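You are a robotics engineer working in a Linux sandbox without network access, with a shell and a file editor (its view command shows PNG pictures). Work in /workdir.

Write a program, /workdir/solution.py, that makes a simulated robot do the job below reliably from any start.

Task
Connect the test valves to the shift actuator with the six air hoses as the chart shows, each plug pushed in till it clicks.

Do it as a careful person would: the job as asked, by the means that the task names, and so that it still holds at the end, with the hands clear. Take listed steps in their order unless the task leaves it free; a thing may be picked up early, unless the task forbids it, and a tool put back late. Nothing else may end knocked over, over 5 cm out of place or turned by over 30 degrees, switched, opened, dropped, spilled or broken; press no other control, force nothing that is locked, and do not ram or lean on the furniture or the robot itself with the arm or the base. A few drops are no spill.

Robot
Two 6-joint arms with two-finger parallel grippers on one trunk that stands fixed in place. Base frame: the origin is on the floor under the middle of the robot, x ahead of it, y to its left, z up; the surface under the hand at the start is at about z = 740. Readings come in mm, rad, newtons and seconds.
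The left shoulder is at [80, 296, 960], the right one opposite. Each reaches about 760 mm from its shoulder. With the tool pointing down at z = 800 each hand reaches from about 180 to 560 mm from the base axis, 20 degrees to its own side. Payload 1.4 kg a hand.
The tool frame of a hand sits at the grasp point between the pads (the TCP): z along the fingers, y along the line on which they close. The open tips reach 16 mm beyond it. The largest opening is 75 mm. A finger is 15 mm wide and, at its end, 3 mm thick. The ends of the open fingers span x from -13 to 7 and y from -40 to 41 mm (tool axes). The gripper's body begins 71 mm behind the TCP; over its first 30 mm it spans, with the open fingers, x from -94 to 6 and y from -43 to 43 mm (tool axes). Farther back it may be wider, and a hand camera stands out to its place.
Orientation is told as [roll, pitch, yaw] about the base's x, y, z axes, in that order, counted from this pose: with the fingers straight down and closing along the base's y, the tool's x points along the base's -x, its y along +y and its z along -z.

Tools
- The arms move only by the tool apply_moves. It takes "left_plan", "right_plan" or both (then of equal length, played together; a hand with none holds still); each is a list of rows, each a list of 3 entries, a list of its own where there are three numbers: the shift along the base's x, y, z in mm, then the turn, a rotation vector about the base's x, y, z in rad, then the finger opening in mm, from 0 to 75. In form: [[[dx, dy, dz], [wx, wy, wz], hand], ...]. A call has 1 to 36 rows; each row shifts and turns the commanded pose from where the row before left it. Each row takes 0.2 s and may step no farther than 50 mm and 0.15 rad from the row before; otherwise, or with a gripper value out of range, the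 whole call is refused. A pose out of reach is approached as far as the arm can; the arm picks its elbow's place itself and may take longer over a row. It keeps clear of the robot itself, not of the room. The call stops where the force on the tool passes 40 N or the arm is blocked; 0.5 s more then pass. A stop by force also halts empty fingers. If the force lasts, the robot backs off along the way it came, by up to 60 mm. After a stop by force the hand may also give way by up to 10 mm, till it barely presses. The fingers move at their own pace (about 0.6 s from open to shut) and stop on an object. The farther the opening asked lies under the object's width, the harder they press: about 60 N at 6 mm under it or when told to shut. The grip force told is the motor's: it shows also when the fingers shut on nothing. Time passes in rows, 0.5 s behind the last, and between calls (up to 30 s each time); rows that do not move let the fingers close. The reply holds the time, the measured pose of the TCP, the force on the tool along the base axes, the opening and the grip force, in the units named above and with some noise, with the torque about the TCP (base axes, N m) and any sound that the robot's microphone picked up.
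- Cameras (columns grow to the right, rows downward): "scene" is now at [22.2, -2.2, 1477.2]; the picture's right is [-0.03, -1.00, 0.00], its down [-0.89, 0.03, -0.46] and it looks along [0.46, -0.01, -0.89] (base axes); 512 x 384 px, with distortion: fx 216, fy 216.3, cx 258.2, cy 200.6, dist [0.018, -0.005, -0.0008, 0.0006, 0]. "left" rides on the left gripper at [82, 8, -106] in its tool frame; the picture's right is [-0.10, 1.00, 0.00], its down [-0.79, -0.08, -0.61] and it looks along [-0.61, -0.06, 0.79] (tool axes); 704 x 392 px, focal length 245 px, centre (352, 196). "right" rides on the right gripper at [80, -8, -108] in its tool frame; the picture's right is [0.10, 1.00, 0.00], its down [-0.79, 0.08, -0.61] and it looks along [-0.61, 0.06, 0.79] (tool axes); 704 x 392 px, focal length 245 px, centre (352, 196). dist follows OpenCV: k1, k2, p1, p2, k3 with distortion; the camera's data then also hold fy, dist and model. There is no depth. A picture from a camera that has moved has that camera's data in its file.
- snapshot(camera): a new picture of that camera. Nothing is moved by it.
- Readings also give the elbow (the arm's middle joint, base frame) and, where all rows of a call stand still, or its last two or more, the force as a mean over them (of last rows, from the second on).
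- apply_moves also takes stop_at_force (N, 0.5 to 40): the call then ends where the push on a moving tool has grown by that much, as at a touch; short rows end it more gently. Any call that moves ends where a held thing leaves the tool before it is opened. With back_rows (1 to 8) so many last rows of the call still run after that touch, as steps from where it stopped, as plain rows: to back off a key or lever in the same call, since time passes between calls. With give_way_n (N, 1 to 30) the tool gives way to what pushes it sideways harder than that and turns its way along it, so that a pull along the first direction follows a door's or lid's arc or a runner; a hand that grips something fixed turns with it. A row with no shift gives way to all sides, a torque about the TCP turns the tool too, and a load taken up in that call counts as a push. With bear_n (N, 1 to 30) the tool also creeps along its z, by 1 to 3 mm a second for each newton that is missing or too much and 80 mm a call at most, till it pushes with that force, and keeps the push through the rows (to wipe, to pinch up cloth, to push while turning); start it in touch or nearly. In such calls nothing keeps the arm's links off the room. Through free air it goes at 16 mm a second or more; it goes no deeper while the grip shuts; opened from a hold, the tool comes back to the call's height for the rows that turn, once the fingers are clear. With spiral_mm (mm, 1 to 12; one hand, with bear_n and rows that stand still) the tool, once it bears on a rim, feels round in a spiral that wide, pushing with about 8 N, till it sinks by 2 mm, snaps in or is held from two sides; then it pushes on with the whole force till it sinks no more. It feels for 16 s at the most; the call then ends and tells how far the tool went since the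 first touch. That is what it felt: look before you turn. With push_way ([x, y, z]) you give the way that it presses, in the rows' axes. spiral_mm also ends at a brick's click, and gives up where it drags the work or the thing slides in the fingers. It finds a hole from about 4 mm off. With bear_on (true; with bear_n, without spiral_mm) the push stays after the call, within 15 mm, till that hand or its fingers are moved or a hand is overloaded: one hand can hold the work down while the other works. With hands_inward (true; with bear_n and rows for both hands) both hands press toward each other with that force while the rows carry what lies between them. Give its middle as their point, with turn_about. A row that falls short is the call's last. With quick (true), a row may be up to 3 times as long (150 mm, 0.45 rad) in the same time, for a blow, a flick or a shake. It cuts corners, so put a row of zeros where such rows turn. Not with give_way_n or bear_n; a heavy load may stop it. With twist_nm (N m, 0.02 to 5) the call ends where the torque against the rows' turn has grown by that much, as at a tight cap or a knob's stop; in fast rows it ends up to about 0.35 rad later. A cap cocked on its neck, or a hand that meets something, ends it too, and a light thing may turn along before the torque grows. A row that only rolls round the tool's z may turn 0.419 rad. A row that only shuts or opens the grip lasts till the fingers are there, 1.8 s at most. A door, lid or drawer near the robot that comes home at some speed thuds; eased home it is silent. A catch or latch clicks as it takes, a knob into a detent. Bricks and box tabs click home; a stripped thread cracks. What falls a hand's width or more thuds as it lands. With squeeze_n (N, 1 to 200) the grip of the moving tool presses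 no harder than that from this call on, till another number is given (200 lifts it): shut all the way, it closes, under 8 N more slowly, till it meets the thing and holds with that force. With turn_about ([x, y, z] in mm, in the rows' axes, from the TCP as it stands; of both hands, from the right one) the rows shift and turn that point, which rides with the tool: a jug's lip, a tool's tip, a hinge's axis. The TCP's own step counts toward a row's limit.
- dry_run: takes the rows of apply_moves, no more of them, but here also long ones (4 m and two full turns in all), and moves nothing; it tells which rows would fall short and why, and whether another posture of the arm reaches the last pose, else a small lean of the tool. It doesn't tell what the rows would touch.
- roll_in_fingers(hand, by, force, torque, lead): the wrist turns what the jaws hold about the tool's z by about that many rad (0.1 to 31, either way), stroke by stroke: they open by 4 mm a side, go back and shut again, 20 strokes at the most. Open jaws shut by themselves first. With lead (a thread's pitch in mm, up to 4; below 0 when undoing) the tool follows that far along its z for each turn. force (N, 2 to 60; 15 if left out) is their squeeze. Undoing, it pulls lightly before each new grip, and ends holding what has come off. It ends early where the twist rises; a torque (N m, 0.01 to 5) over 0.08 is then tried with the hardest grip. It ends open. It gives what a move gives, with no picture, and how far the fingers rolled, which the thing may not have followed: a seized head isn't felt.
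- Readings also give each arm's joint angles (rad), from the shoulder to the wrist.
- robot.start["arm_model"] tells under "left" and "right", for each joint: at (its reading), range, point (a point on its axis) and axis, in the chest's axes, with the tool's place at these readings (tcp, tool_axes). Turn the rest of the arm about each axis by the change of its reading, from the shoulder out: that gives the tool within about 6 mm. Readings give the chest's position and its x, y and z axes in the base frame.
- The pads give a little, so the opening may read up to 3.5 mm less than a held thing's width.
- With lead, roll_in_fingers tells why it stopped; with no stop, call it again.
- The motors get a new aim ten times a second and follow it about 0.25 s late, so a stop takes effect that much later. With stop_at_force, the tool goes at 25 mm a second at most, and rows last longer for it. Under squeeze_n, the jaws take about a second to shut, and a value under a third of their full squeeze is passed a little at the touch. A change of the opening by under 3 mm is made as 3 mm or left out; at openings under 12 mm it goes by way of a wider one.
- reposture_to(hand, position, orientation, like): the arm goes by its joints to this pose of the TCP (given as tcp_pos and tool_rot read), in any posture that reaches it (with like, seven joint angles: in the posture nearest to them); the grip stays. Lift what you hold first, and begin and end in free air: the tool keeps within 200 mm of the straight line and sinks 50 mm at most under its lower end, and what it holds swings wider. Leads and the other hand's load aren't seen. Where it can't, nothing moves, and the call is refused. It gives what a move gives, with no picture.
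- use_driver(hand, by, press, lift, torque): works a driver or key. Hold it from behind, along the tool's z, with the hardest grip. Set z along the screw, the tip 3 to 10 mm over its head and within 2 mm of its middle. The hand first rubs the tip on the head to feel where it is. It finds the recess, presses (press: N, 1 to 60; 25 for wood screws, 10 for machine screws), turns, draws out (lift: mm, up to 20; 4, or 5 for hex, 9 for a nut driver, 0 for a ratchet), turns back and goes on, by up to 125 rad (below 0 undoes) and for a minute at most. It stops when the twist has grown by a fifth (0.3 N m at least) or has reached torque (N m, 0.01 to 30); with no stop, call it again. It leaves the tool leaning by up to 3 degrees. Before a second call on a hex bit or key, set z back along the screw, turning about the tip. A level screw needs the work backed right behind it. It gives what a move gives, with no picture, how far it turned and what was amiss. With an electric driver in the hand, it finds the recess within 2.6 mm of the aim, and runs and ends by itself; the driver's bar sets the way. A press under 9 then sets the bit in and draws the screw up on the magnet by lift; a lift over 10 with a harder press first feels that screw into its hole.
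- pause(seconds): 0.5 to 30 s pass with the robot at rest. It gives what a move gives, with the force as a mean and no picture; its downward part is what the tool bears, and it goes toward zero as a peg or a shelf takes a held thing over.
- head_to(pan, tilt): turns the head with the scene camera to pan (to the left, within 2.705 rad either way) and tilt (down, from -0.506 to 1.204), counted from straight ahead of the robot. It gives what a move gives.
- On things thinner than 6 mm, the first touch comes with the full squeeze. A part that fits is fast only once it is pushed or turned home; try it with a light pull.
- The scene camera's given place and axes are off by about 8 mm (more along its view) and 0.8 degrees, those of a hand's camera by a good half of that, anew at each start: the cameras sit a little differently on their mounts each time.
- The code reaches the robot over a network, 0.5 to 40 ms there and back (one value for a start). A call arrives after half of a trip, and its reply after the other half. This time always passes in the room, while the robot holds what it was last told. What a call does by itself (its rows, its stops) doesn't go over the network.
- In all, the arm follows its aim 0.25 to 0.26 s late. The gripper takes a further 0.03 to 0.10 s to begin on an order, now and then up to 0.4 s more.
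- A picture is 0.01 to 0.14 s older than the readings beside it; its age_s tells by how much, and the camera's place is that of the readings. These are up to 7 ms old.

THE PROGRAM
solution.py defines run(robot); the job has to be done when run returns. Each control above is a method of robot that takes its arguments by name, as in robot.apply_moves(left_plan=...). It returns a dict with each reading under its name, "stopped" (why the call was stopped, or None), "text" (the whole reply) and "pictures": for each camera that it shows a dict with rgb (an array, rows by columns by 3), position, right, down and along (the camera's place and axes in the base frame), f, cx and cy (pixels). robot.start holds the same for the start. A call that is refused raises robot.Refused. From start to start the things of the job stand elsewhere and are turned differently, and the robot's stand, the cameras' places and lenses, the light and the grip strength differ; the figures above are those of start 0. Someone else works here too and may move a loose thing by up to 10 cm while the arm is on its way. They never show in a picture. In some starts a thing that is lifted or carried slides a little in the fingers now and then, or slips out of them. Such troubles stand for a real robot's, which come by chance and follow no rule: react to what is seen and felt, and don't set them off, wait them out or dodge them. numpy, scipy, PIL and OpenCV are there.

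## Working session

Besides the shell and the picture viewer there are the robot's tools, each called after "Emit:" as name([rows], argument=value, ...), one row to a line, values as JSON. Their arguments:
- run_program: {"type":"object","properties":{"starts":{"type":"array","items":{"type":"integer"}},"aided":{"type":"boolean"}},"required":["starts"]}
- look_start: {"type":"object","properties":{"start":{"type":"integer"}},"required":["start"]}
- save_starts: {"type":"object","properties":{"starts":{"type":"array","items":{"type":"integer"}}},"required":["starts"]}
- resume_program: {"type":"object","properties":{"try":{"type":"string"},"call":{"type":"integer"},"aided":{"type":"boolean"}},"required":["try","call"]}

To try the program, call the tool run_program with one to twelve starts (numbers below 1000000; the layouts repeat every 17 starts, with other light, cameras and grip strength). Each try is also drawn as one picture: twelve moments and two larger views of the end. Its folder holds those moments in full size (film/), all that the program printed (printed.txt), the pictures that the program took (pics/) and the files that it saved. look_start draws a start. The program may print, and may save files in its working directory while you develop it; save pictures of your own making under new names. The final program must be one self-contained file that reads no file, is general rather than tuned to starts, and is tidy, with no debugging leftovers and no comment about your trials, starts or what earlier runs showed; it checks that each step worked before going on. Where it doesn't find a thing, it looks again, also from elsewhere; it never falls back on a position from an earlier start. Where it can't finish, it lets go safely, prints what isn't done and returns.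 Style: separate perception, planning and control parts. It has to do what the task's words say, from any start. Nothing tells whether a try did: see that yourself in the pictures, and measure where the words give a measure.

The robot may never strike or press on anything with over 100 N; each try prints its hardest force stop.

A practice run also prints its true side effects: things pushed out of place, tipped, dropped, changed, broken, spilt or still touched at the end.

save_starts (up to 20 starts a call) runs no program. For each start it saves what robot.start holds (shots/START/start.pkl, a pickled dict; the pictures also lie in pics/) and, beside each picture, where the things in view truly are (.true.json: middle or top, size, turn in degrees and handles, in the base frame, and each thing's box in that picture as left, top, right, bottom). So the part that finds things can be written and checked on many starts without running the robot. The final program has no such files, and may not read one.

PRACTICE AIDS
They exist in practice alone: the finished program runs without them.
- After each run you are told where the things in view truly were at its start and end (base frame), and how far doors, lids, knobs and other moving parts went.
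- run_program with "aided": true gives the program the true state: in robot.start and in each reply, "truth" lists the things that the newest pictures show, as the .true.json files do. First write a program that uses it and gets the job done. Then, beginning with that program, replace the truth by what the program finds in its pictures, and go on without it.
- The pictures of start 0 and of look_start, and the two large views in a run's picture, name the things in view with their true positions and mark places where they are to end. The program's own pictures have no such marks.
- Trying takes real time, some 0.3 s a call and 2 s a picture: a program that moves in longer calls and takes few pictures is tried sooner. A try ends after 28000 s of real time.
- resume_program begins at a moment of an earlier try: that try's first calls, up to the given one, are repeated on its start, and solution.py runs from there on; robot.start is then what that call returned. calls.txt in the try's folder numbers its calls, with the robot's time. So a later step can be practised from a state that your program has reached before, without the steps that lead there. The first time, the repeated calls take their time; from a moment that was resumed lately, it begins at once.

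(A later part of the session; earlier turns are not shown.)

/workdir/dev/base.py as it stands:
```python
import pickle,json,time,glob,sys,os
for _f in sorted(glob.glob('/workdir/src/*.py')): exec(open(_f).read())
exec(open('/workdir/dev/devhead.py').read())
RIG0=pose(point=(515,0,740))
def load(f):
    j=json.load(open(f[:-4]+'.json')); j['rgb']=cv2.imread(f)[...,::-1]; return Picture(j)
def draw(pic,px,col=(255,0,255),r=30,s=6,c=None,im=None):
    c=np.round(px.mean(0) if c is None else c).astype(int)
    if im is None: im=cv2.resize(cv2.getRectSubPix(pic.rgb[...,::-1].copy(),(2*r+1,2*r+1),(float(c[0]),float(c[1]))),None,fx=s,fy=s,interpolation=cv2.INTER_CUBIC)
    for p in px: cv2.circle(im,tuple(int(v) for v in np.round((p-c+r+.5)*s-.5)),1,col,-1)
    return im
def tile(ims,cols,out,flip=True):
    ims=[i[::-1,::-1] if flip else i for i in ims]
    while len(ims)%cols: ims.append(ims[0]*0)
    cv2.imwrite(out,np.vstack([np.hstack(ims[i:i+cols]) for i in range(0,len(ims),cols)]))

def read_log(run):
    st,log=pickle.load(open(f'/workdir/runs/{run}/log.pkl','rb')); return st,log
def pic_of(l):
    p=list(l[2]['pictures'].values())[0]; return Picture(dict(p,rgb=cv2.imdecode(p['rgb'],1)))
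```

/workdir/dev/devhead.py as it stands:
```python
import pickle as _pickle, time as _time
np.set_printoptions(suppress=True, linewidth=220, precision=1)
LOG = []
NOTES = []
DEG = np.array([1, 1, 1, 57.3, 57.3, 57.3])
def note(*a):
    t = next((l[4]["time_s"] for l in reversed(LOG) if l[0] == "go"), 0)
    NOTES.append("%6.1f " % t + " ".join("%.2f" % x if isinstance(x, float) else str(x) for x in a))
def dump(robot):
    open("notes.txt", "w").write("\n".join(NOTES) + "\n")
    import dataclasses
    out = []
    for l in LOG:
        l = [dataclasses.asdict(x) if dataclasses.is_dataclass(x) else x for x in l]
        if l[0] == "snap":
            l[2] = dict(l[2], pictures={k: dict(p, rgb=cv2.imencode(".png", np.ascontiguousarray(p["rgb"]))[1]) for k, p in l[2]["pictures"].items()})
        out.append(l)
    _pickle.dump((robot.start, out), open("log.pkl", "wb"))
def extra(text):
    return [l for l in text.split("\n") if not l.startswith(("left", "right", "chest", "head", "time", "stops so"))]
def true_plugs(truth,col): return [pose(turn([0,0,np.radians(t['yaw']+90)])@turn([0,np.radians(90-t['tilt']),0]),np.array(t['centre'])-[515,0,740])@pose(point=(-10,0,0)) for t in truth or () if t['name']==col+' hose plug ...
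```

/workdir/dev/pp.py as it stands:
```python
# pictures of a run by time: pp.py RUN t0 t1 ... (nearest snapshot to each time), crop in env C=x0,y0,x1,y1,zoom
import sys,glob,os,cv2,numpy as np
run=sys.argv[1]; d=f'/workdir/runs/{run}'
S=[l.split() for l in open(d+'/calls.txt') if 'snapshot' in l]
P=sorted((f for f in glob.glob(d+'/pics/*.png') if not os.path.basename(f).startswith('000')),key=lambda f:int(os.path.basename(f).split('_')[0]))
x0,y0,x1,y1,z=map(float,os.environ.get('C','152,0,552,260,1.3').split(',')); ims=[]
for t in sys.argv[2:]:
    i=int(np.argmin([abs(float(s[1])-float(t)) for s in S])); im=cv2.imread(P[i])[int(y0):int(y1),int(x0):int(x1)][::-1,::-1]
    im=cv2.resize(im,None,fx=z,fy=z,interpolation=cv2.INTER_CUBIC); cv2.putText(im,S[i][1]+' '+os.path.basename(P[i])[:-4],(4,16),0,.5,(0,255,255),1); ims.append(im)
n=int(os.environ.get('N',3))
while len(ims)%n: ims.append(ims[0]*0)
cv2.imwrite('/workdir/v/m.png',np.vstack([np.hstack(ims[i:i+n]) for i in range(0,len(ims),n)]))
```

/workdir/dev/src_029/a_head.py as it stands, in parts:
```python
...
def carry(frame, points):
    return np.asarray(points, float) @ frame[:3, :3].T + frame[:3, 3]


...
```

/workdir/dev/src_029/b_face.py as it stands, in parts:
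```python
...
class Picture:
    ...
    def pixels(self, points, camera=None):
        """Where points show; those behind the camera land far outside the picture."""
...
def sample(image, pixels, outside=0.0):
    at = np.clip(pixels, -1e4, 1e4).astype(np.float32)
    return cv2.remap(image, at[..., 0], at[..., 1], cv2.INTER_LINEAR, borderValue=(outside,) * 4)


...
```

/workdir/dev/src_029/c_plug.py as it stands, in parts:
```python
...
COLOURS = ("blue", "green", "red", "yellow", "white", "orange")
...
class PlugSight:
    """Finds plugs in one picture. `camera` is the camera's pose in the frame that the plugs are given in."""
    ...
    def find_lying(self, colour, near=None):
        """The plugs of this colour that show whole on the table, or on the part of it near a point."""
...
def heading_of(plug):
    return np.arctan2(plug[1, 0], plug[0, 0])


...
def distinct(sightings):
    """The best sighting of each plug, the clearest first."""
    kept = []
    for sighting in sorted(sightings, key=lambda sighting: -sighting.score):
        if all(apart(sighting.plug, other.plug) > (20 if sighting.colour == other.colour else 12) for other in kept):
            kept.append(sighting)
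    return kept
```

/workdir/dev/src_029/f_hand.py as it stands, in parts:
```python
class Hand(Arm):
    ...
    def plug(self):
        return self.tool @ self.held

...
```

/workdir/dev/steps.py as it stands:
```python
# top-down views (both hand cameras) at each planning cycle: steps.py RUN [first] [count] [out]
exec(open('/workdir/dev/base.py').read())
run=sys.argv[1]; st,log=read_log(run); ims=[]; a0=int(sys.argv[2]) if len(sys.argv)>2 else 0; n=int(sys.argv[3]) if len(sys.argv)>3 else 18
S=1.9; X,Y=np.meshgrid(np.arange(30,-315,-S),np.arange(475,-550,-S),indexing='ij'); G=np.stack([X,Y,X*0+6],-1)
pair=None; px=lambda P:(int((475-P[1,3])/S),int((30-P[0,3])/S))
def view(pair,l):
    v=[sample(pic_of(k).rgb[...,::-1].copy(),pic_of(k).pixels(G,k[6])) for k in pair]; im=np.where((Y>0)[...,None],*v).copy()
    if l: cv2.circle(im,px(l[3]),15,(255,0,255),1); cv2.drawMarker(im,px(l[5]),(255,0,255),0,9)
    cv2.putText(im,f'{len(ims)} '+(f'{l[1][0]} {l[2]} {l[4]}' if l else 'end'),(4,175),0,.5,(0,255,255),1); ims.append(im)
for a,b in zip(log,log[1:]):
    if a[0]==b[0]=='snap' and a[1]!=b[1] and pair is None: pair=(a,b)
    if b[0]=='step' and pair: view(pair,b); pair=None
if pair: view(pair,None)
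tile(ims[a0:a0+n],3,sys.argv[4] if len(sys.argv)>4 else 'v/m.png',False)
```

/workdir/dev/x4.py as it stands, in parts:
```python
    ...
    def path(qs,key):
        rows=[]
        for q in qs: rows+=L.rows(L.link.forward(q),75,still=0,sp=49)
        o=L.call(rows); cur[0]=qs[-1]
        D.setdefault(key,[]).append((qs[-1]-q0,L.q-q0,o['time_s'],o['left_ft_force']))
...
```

View /workdir/v/m.png

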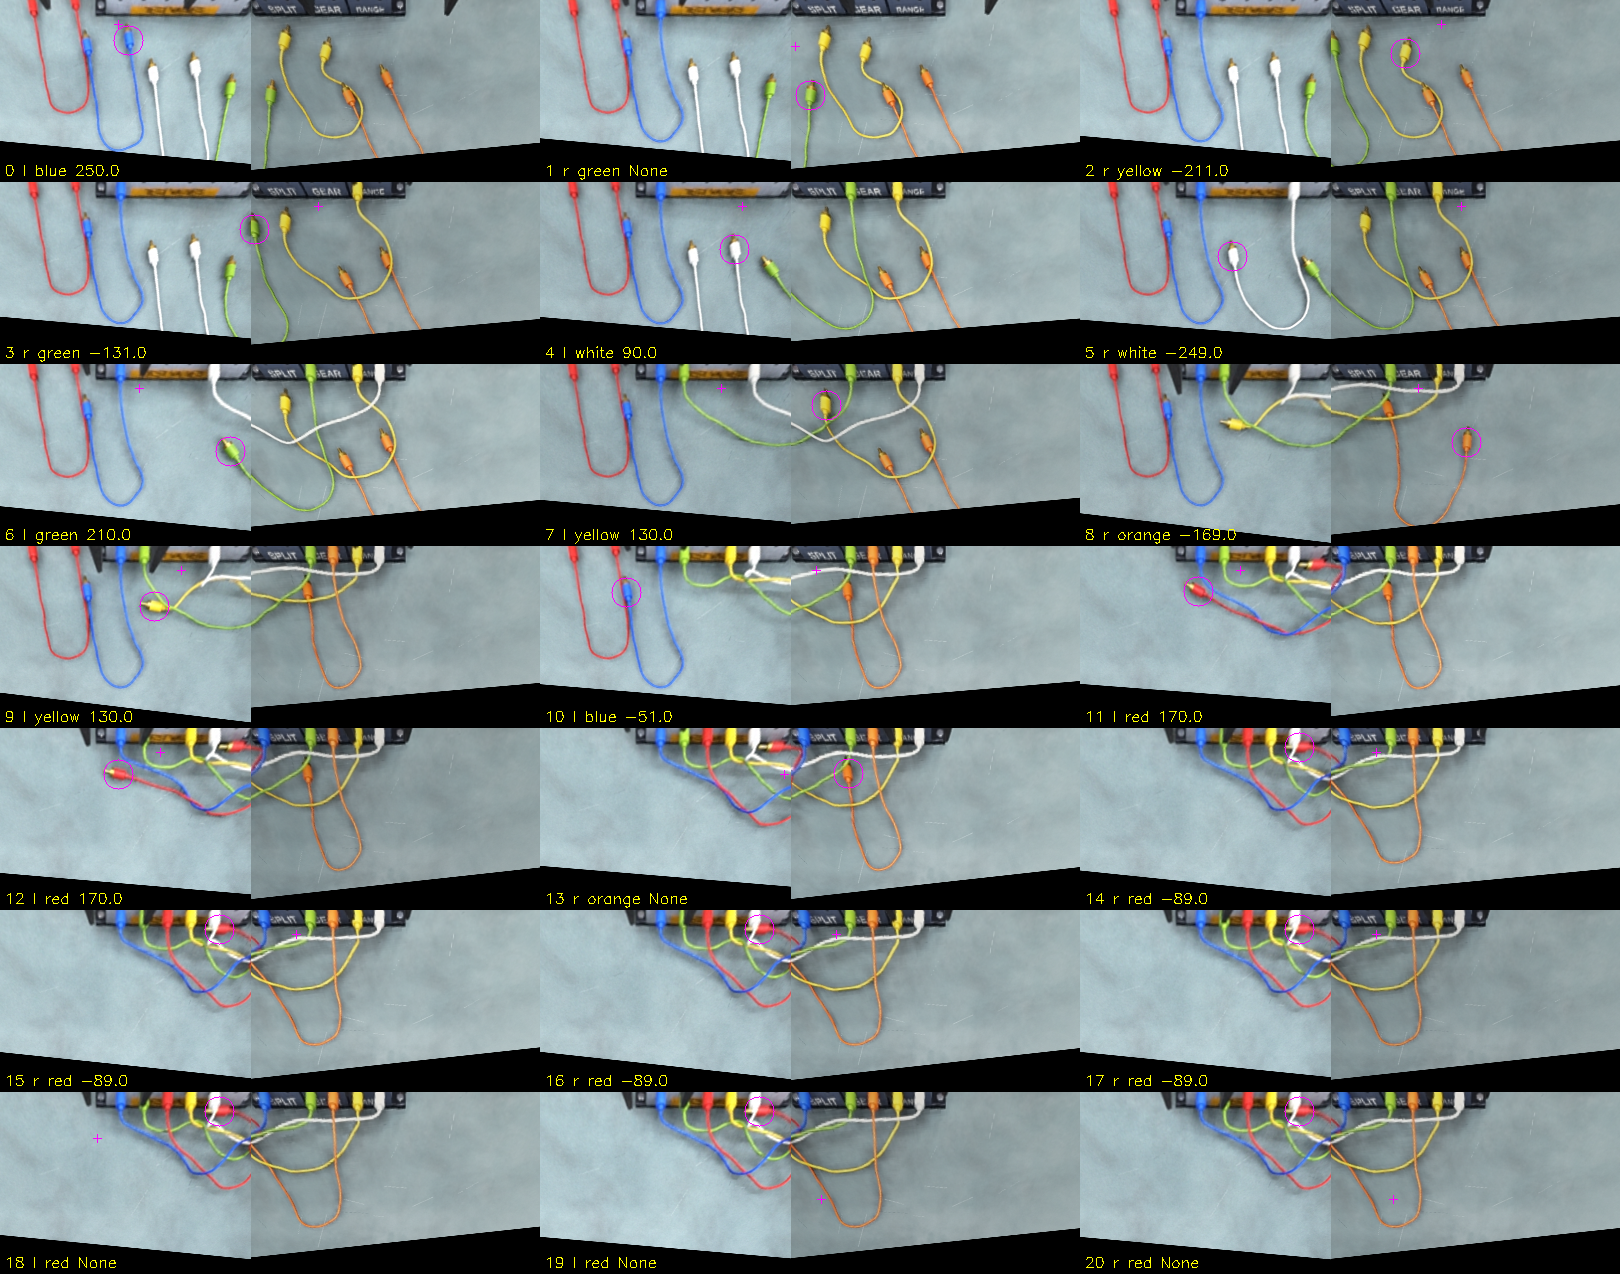

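View /workdir/v/n.png

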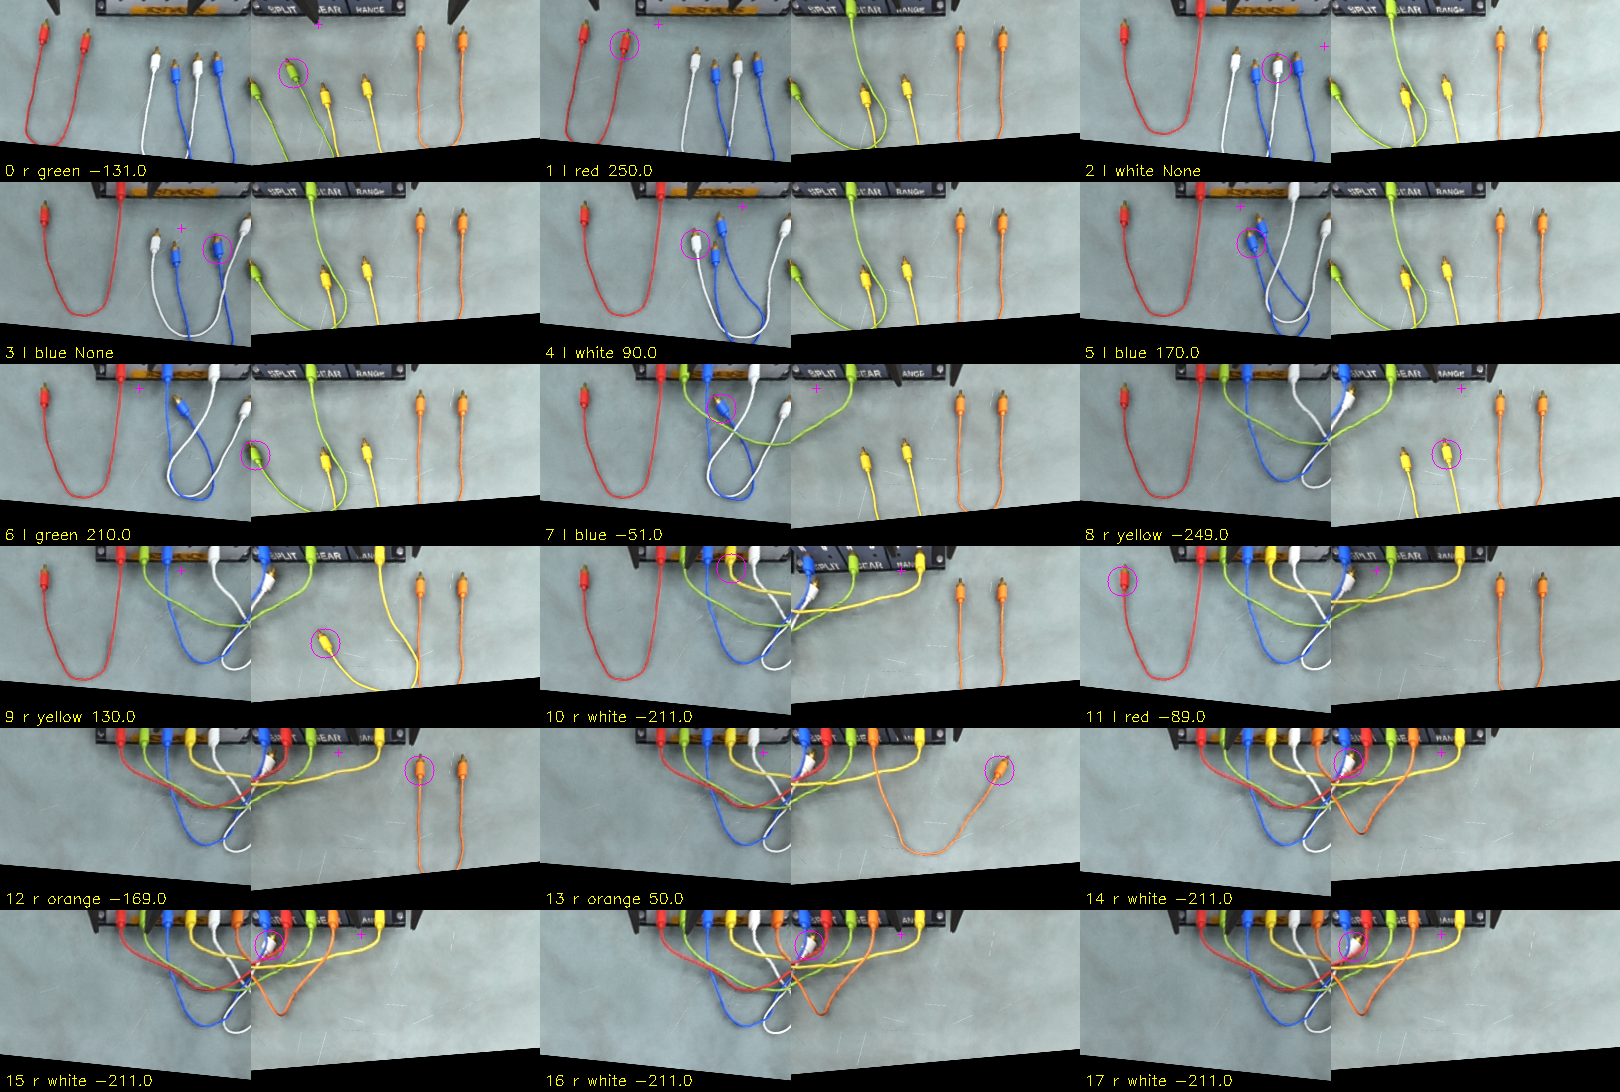

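```bash
cd /workdir && python dev/steps.py 029_start6 0 21 2>/dev/null; python dev/steps.py 029_start12 0 15 v/n.png 2>/dev/null
```

```text
(no output)
```

View /workdir/v/m.png

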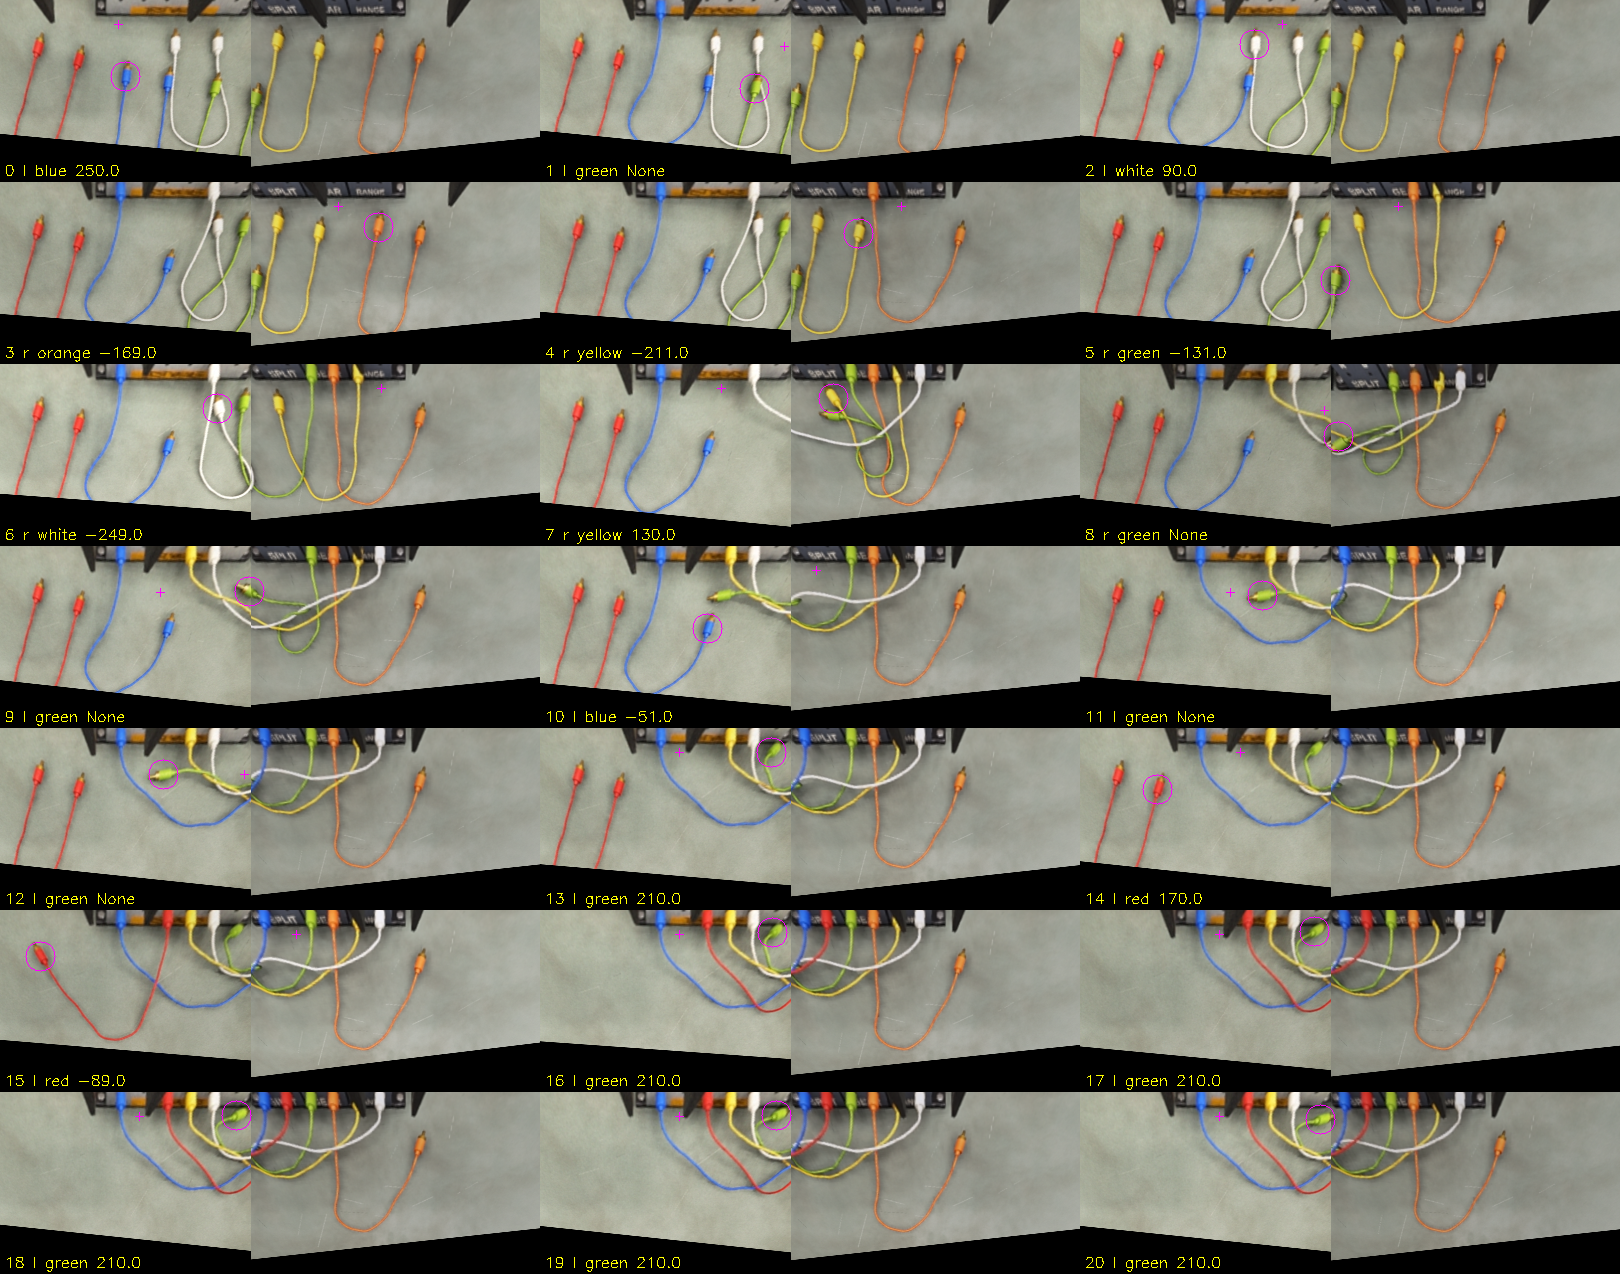

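View /workdir/v/n.png

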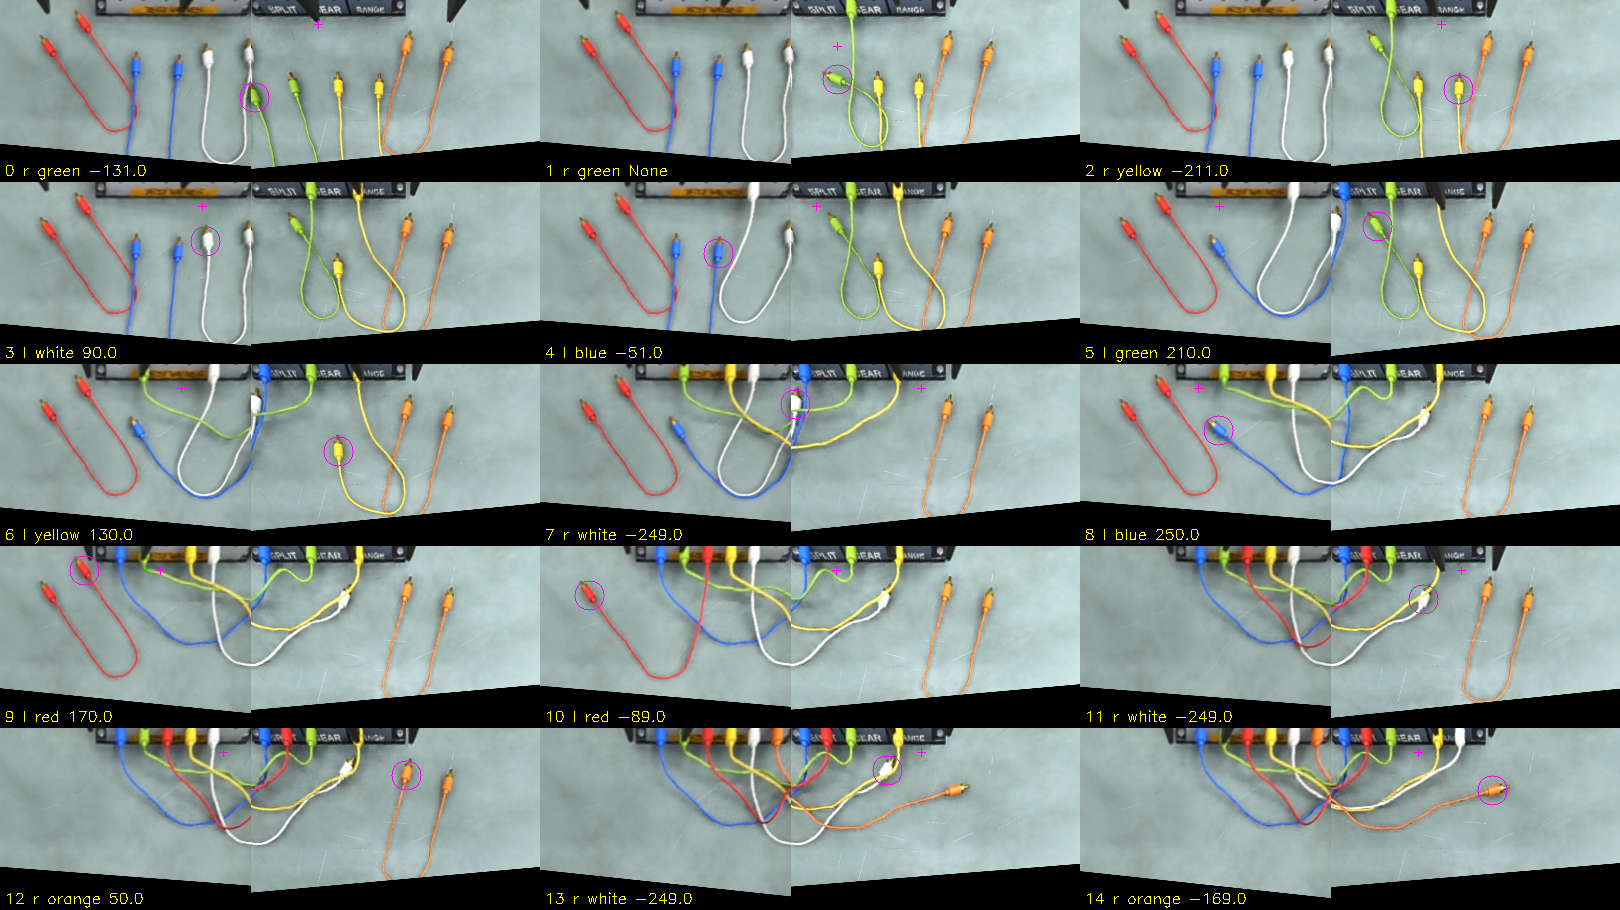

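```bash
cd /workdir && cat > dev/mkcyc.py <<'EOF'
# collects the lookout pairs of all cycles with the step that followed: dev/cyc.pkl
exec(open('/workdir/dev/base.py').read())
out=[]
for d in sorted(sum((glob.glob(f'runs/{p}*') for p in sys.argv[2:]),[])):
    st,log=read_log(os.path.basename(d)); pair=None; n=0
    for a,b in zip(log,log[1:]):
        if a[0]==b[0]=='snap' and a[1]!=b[1] and pair is None: pair=(a,b)
        if b[0]=='step' and pair:
            out.append((os.path.basename(d),n,pair,b)); pair=None; n+=1
pickle.dump(out,open(sys.argv[1],'wb')); print(len(out))
EOF
python dev/mkcyc.py dev/cyc.pkl 028 029 026 2>/dev/null; cat > dev/t51.py <<'EOF'
exec(open('/workdir/dev/base.py').read())
C={(c[0],c[1]):c for c in pickle.load(open('dev/cyc.pkl','rb'))}
ims=[]
for run,n,side,pt in [('028_start5',3,0,(-220,130)),('029_start8',10,0,(-90,305)),('029_start8',0,1,(-150,-190)),('029_start3',3,0,(-240,90)),('029_start3',6,0,(-220,110)),('029_start6',2,0,(-200,90)),('029_start6',4,0,(-210,90)),('029_start12',0,0,(-200,220)),('029_start12',3,1,(-220,-270)),('029_start11',0,0,(-200,200)),('029_start2',0,1,(-200,-120)),('029_start10',0,1,(-200,-130))]:
    l=C[run,n][2][side]; p=pic_of(l); c=p.pixels(np.array([*pt,3.]),l[6])
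    ims.append(cv2.resize(cv2.getRectSubPix(p.rgb[...,::-1].copy(),(100,100),(float(round(c[0]))+.5,float(round(c[1]))+.5)),None,fx=4,fy=4,interpolation=cv2.INTER_CUBIC))
tile(ims,4,'v/m.png')
EOF
python dev/t51.py 2>&1 | tail -3
```

```text
    C={(c[0],c[1]):c for c in pickle.load(open('dev/cyc.pkl','rb'))}
                                          ~~~~^^^^^^^^^^^^^^^^^^^^
FileNotFoundError: [Errno 2] No such file or directory: 'dev/cyc.pkl'
```

View /workdir/v/m.png

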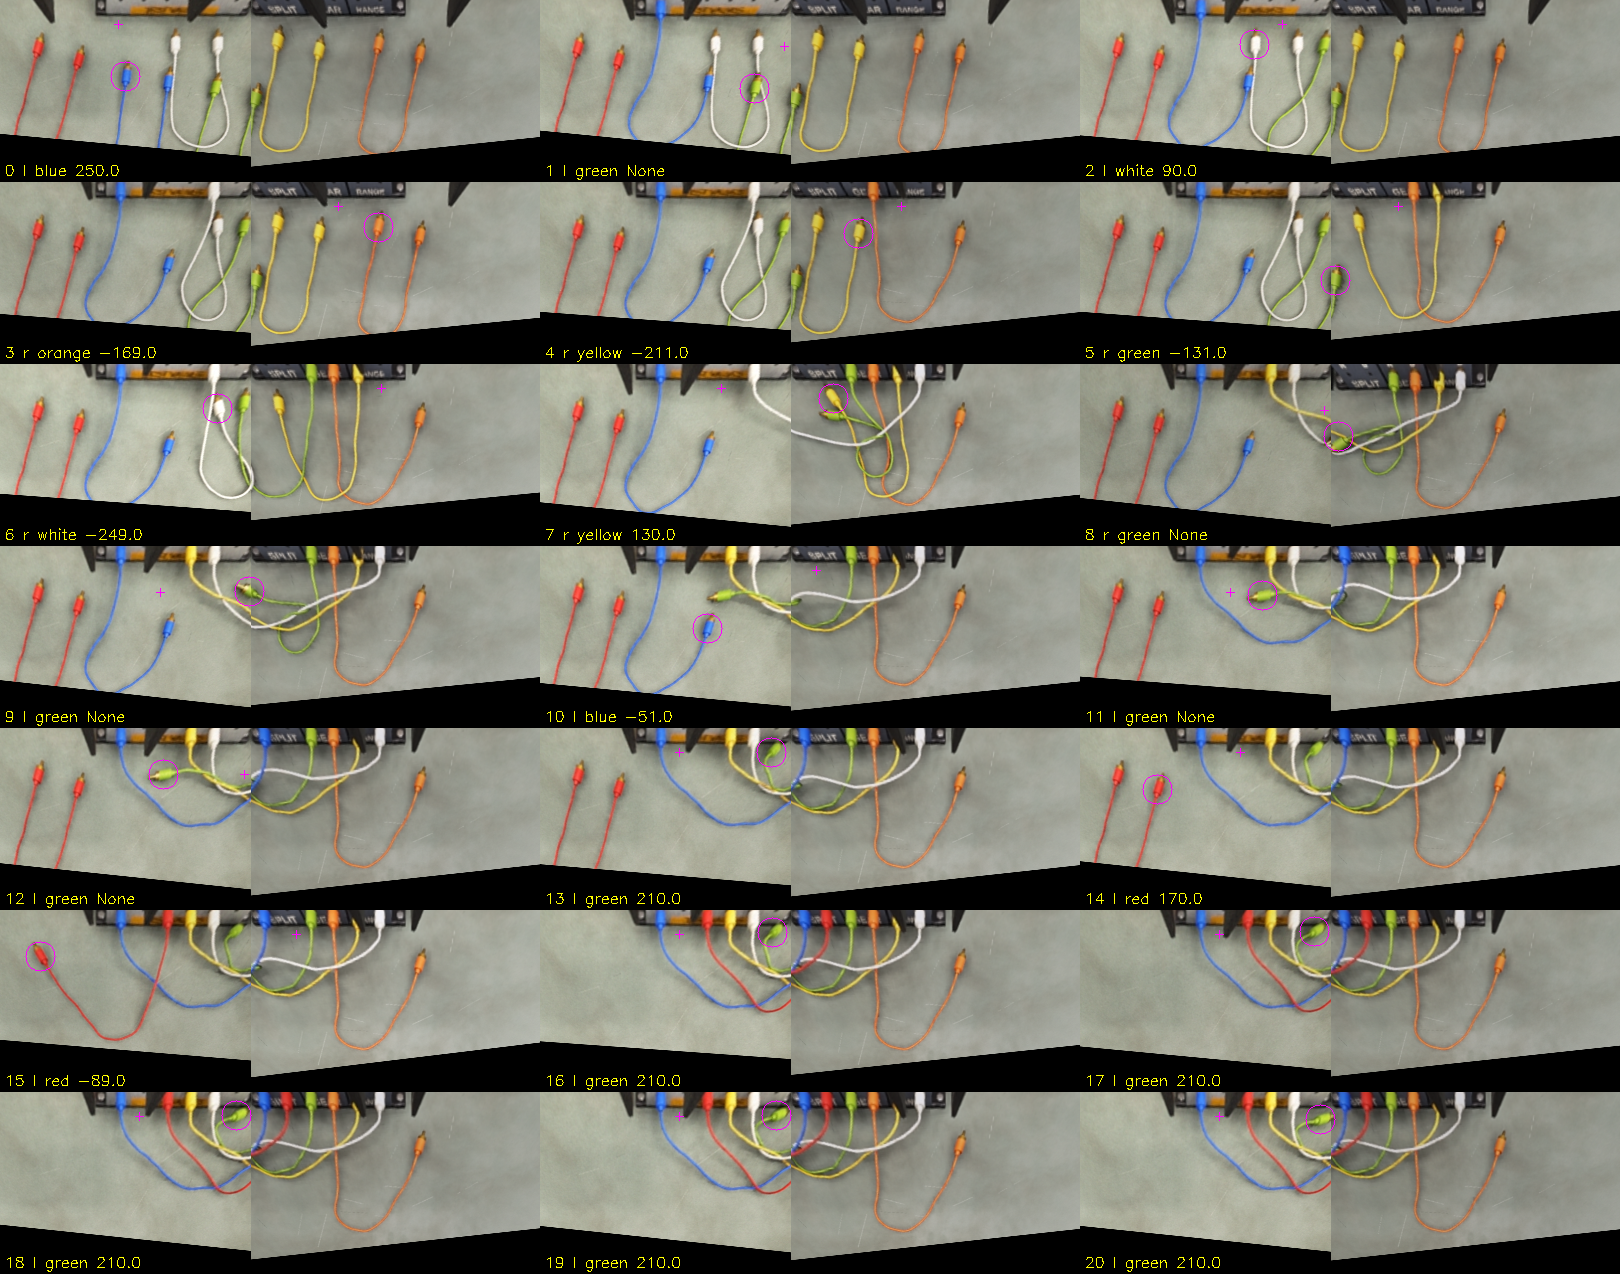

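```bash
cd /workdir && python dev/mkcyc.py dev/cyc.pkl 028 029 2>&1 | tail -3; python dev/t51.py 2>&1 | tail -3; df -h /workdir | tail -1; du -sh runs
```

```text
218
/dev/vda        252G  8.1G   74G  10% /
5.7G	runs
```

View /workdir/v/m.png

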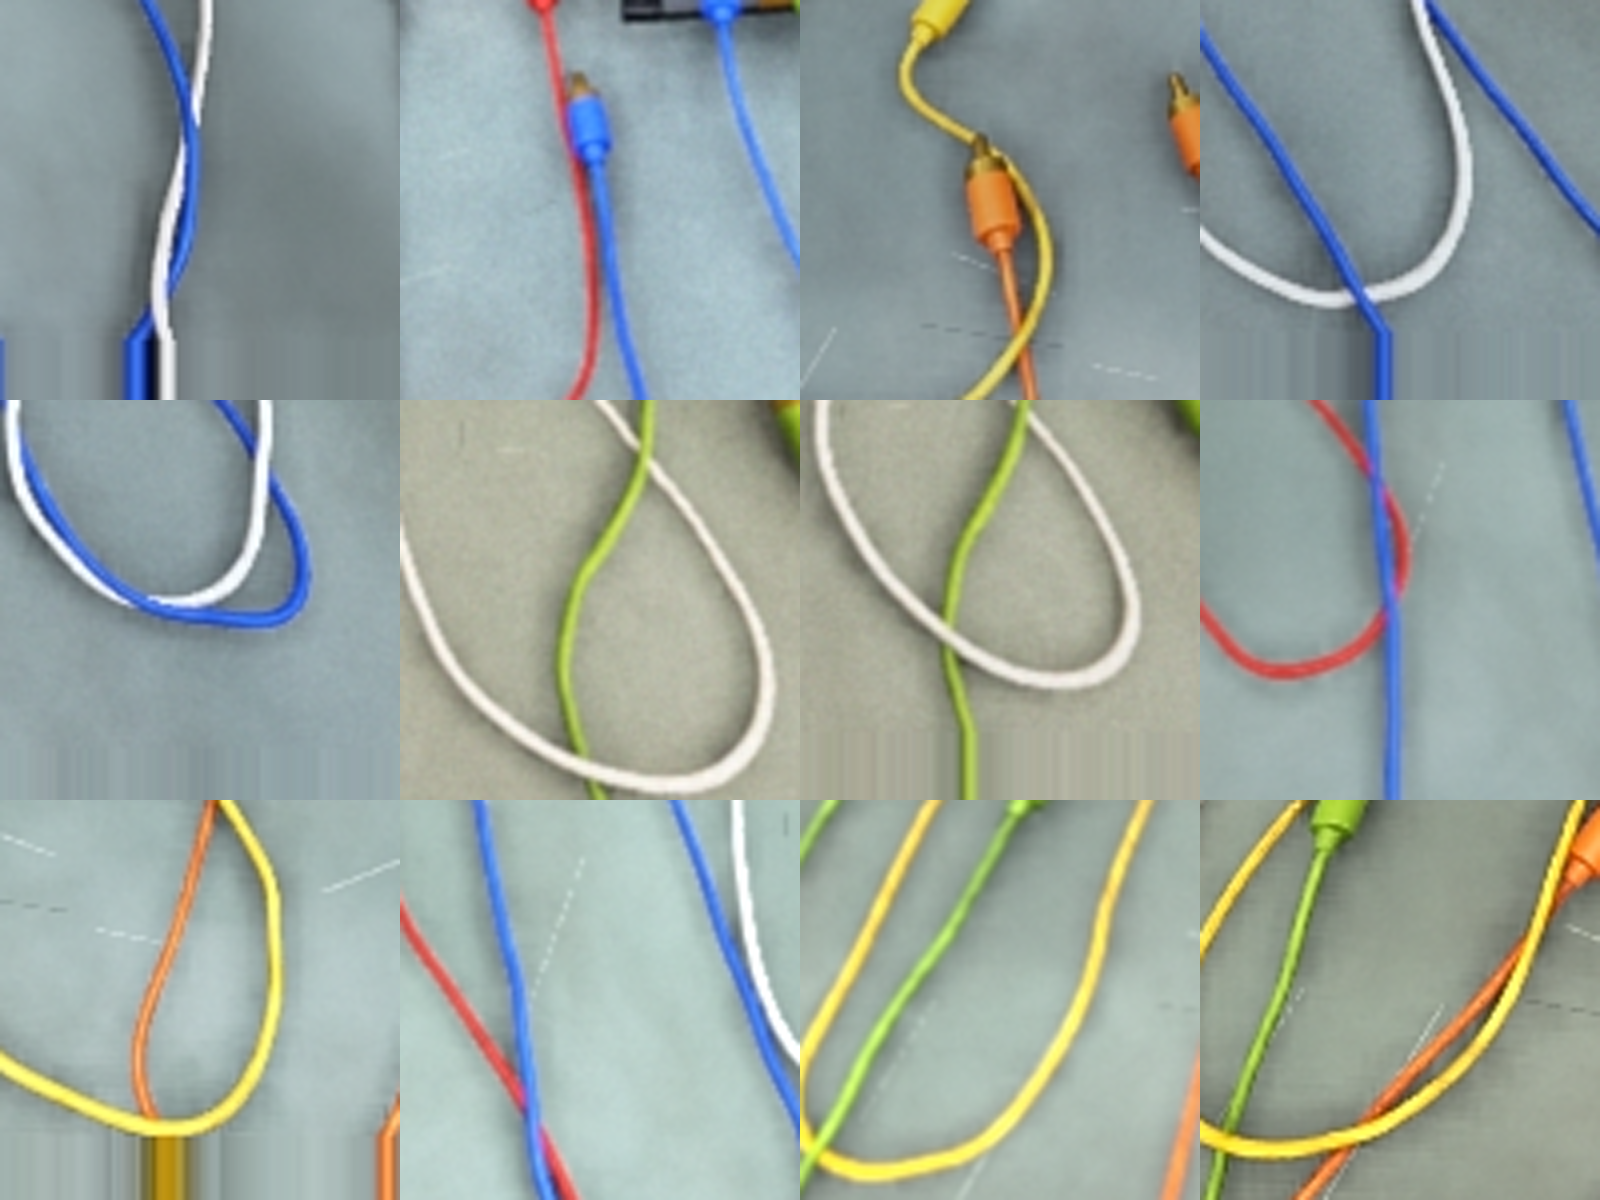

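```bash
cd /workdir && awk '/STEP left blue .* -51/{f=1} f{print} /pushed/{if(f)exit}' runs/029_start8/notes.txt | grep -v " look " | cut -c1-220; T=$(awk '/STEP left blue .* -51/{f=1} f&&/ look /{printf "%s ",$1; if(++n==6)exit}' runs/029_start8/notes.txt); C=152,0,552,260,1.3 python dev/pp.py 029_start8 $T
```

```text
 519.1 STEP left blue [-59. 310.] -51.00 [-17. -51.] (0.55, 0, False)
 528.5 hover 0.87 cover None [(0, 0), (0, -11), (12, 0)] [-0.1 -0.5  0.4 -0.2  0.7 -1.4] [ 0.8  0.3  0.2 -0.2  0.8  0. ]
 534.5 near 0.80 [-0.2  0.9 -0.3  0.  -0.2  0.3] [ 0.6  1.2 -0.1 -0.1  0.6  0.4] tool [ 2.6  2.1 -5.3  0.4  0.3  0.3]
 536.6 down 0 [-0.4  0.8 -0.6 -0.1 -0.3 -0.1]
 538.0 width 14.80
 543.7 held 0.96 tip [-15.7 -45.4  45.5] axis [-0.1  0.3] grip [-7.3 -0.1 12. ] [ 1.3 -0.4 -0.6  1.1 -0.3 -0.1] F [-3.6  4.7  1.2] 14.80 0 free [ 9.6 -0.6 -0.4] 
 546.3 approach [ 0.3 -2.4 -0.9] [ 1.6  5.  -5.1 -4.1 -3.7  1.5]
 546.3 held 0.91 tip [ -6.1 -50.4  42.8] axis [0.3 0.1] grip [-7.3 -0.  11.8] [ 1.9  0.5 -0.4  0.3 -1.1  0.3] F [-4.5  5.6  1.1] 14.80 0 free [ 9.2 -1.2  0.7] 
 548.7 touch (0, 0) [ 0.1 -0.6  0.3] [  3.9 -50.9  39.3]
 550.0 held 0.82 tip [  6.3 -51.3  39.9] axis [-0.7 -1. ] grip [-7.3 -0.1 11.6] [ 1.3 -0.1 -0.8  0.2 -0.   0.3] F [-14.3   4.7   0.6] 14.80 0 free [ 8.4 -3.4  1.7] 
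 553.6 pushed 0.00 [-6.4  5.2  1.4] 1
```

View /workdir/v/m.png

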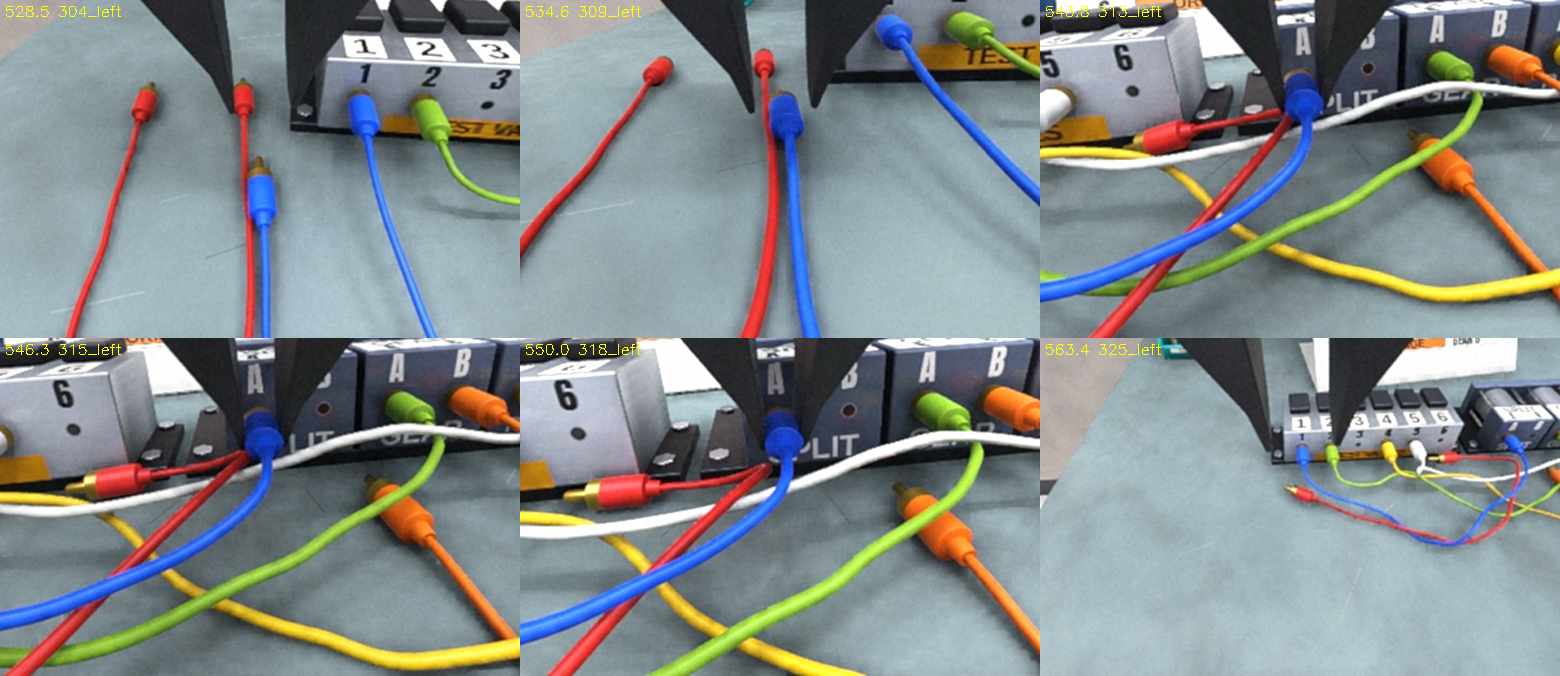

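```bash
cd /workdir && cat > dev/t52.py <<'EOF'
exec(open('/workdir/dev/base.py').read())
STRIDE=4.0
def trace(self, colour, plug):
    bends, heading = np.linspace(-0.45, 0.45, 7), heading_of(plug) + np.pi
    paths, headings, merits = carry(plug, [[[-18, 0, -5]]]), np.array([heading]), np.zeros(1)
    best = 0.0, paths[0]
    own=cv2.GaussianBlur(self.maps[colour],(0,0),0.8)
    for _ in range(int(400 / STRIDE)):
        turned = headings[:, None] + bends
        points = paths[:, -1:] + STRIDE * np.stack([np.cos(turned), np.sin(turned), 0 * turned], -1)
        gains = merits[:, None] + sample(own, self.picture.pixels(points, self.camera), 0.2) - 0.2 - 2.5 * bends ** 2
        order = np.argsort(-gains.ravel())
        cells = np.c_[points.reshape(-1, 3)[:, :2] / 2.5, turned.ravel() / 0.3][order].round() @ [1e6, 1e3, 1]
        kept = order[np.sort(np.unique(cells, return_index=True)[1])[:300]]
        paths = np.concatenate([paths[kept // len(bends)], points.reshape(-1, 1, 3)[kept]], 1)
        headings, merits = turned.ravel()[kept], gains.ravel()[kept]
        best = max(best, (merits[0], paths[0]), key=lambda found: found[0])
    return best
def above(self,colour,path):
    fine=ndimage.zoom(path,(4,1),order=1)[None]; px=self.picture.pixels(fine,self.camera)
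    own=sample(self.maps[colour],px)[0]
    return {o:np.maximum(sample(self.maps[o],px)[0]-own-0.2,0)*(own<0.4) for o in COLOURS if o!=colour},fine[0]
C=pickle.load(open('dev/cyc.pkl','rb'))
sel=eval('lambda run,n:'+sys.argv[1]); ims=[]
S=1.5; X,Y=np.meshgrid(np.arange(30,-330,-S),np.arange(440,-480,-S),indexing='ij'); G=np.stack([X,Y,X*0+3],-1)
BGR=dict(blue=(255,0,0),green=(0,160,0),red=(0,0,255),yellow=(0,255,255),white=(255,255,255),orange=(0,128,255))
for run,n,pair,step in C:
    if not sel(run,n): continue
    sights=[PlugSight(pic_of(l),l[6]) for l in pair]
    im=np.where((Y>0)[...,None],*[sample(s.picture.rgb[...,::-1].copy(),s.picture.pixels(G,s.camera)) for s in sights]).copy()
    px=lambda p:np.stack([(440-p[...,1])/S,(30-p[...,0])/S],-1); txt=[]
    for col in COLOURS:
        P=[s.plug for s in distinct([x for s in sights for x in s.find_lying(col)]) if s.plug[0,3]<-20][:2]
        if not P: continue
        t=time.time(); m,path,s=max(((*trace(s,col,p),s) for s in sights for p in P),key=lambda f:f[0])
        for q in px(path)[::2]: cv2.circle(im,tuple(q.round().astype(int)),1,(0,0,0),-1)
        ab,fine=above(s,col,path)
        for o,v in ab.items():
            if v.sum()>0.5:
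                txt.append(f'{o[0]}/{col[0]} {v.sum():.1f}')
                lab,k=ndimage.label(v>0)
                for i in range(k):
                    if v[lab==i+1].sum()>.3: cv2.circle(im,tuple(px(fine[lab==i+1].mean(0)).round().astype(int)),8,BGR[o],1)
    cv2.putText(im,f'{run[9:]}.{n} '+' '.join(txt),(4,232),0,.5,(0,255,255),1); ims.append(im)
tile(ims,3,'v/m.png',False)
EOF
time python dev/t52.py "n==0 or (run,n) in [('028_start5',3),('029_start3',6)]" 2>&1 | tail -3
```

```text
real	0m59.699s
user	0m59.598s
sys	0m0.264s
```

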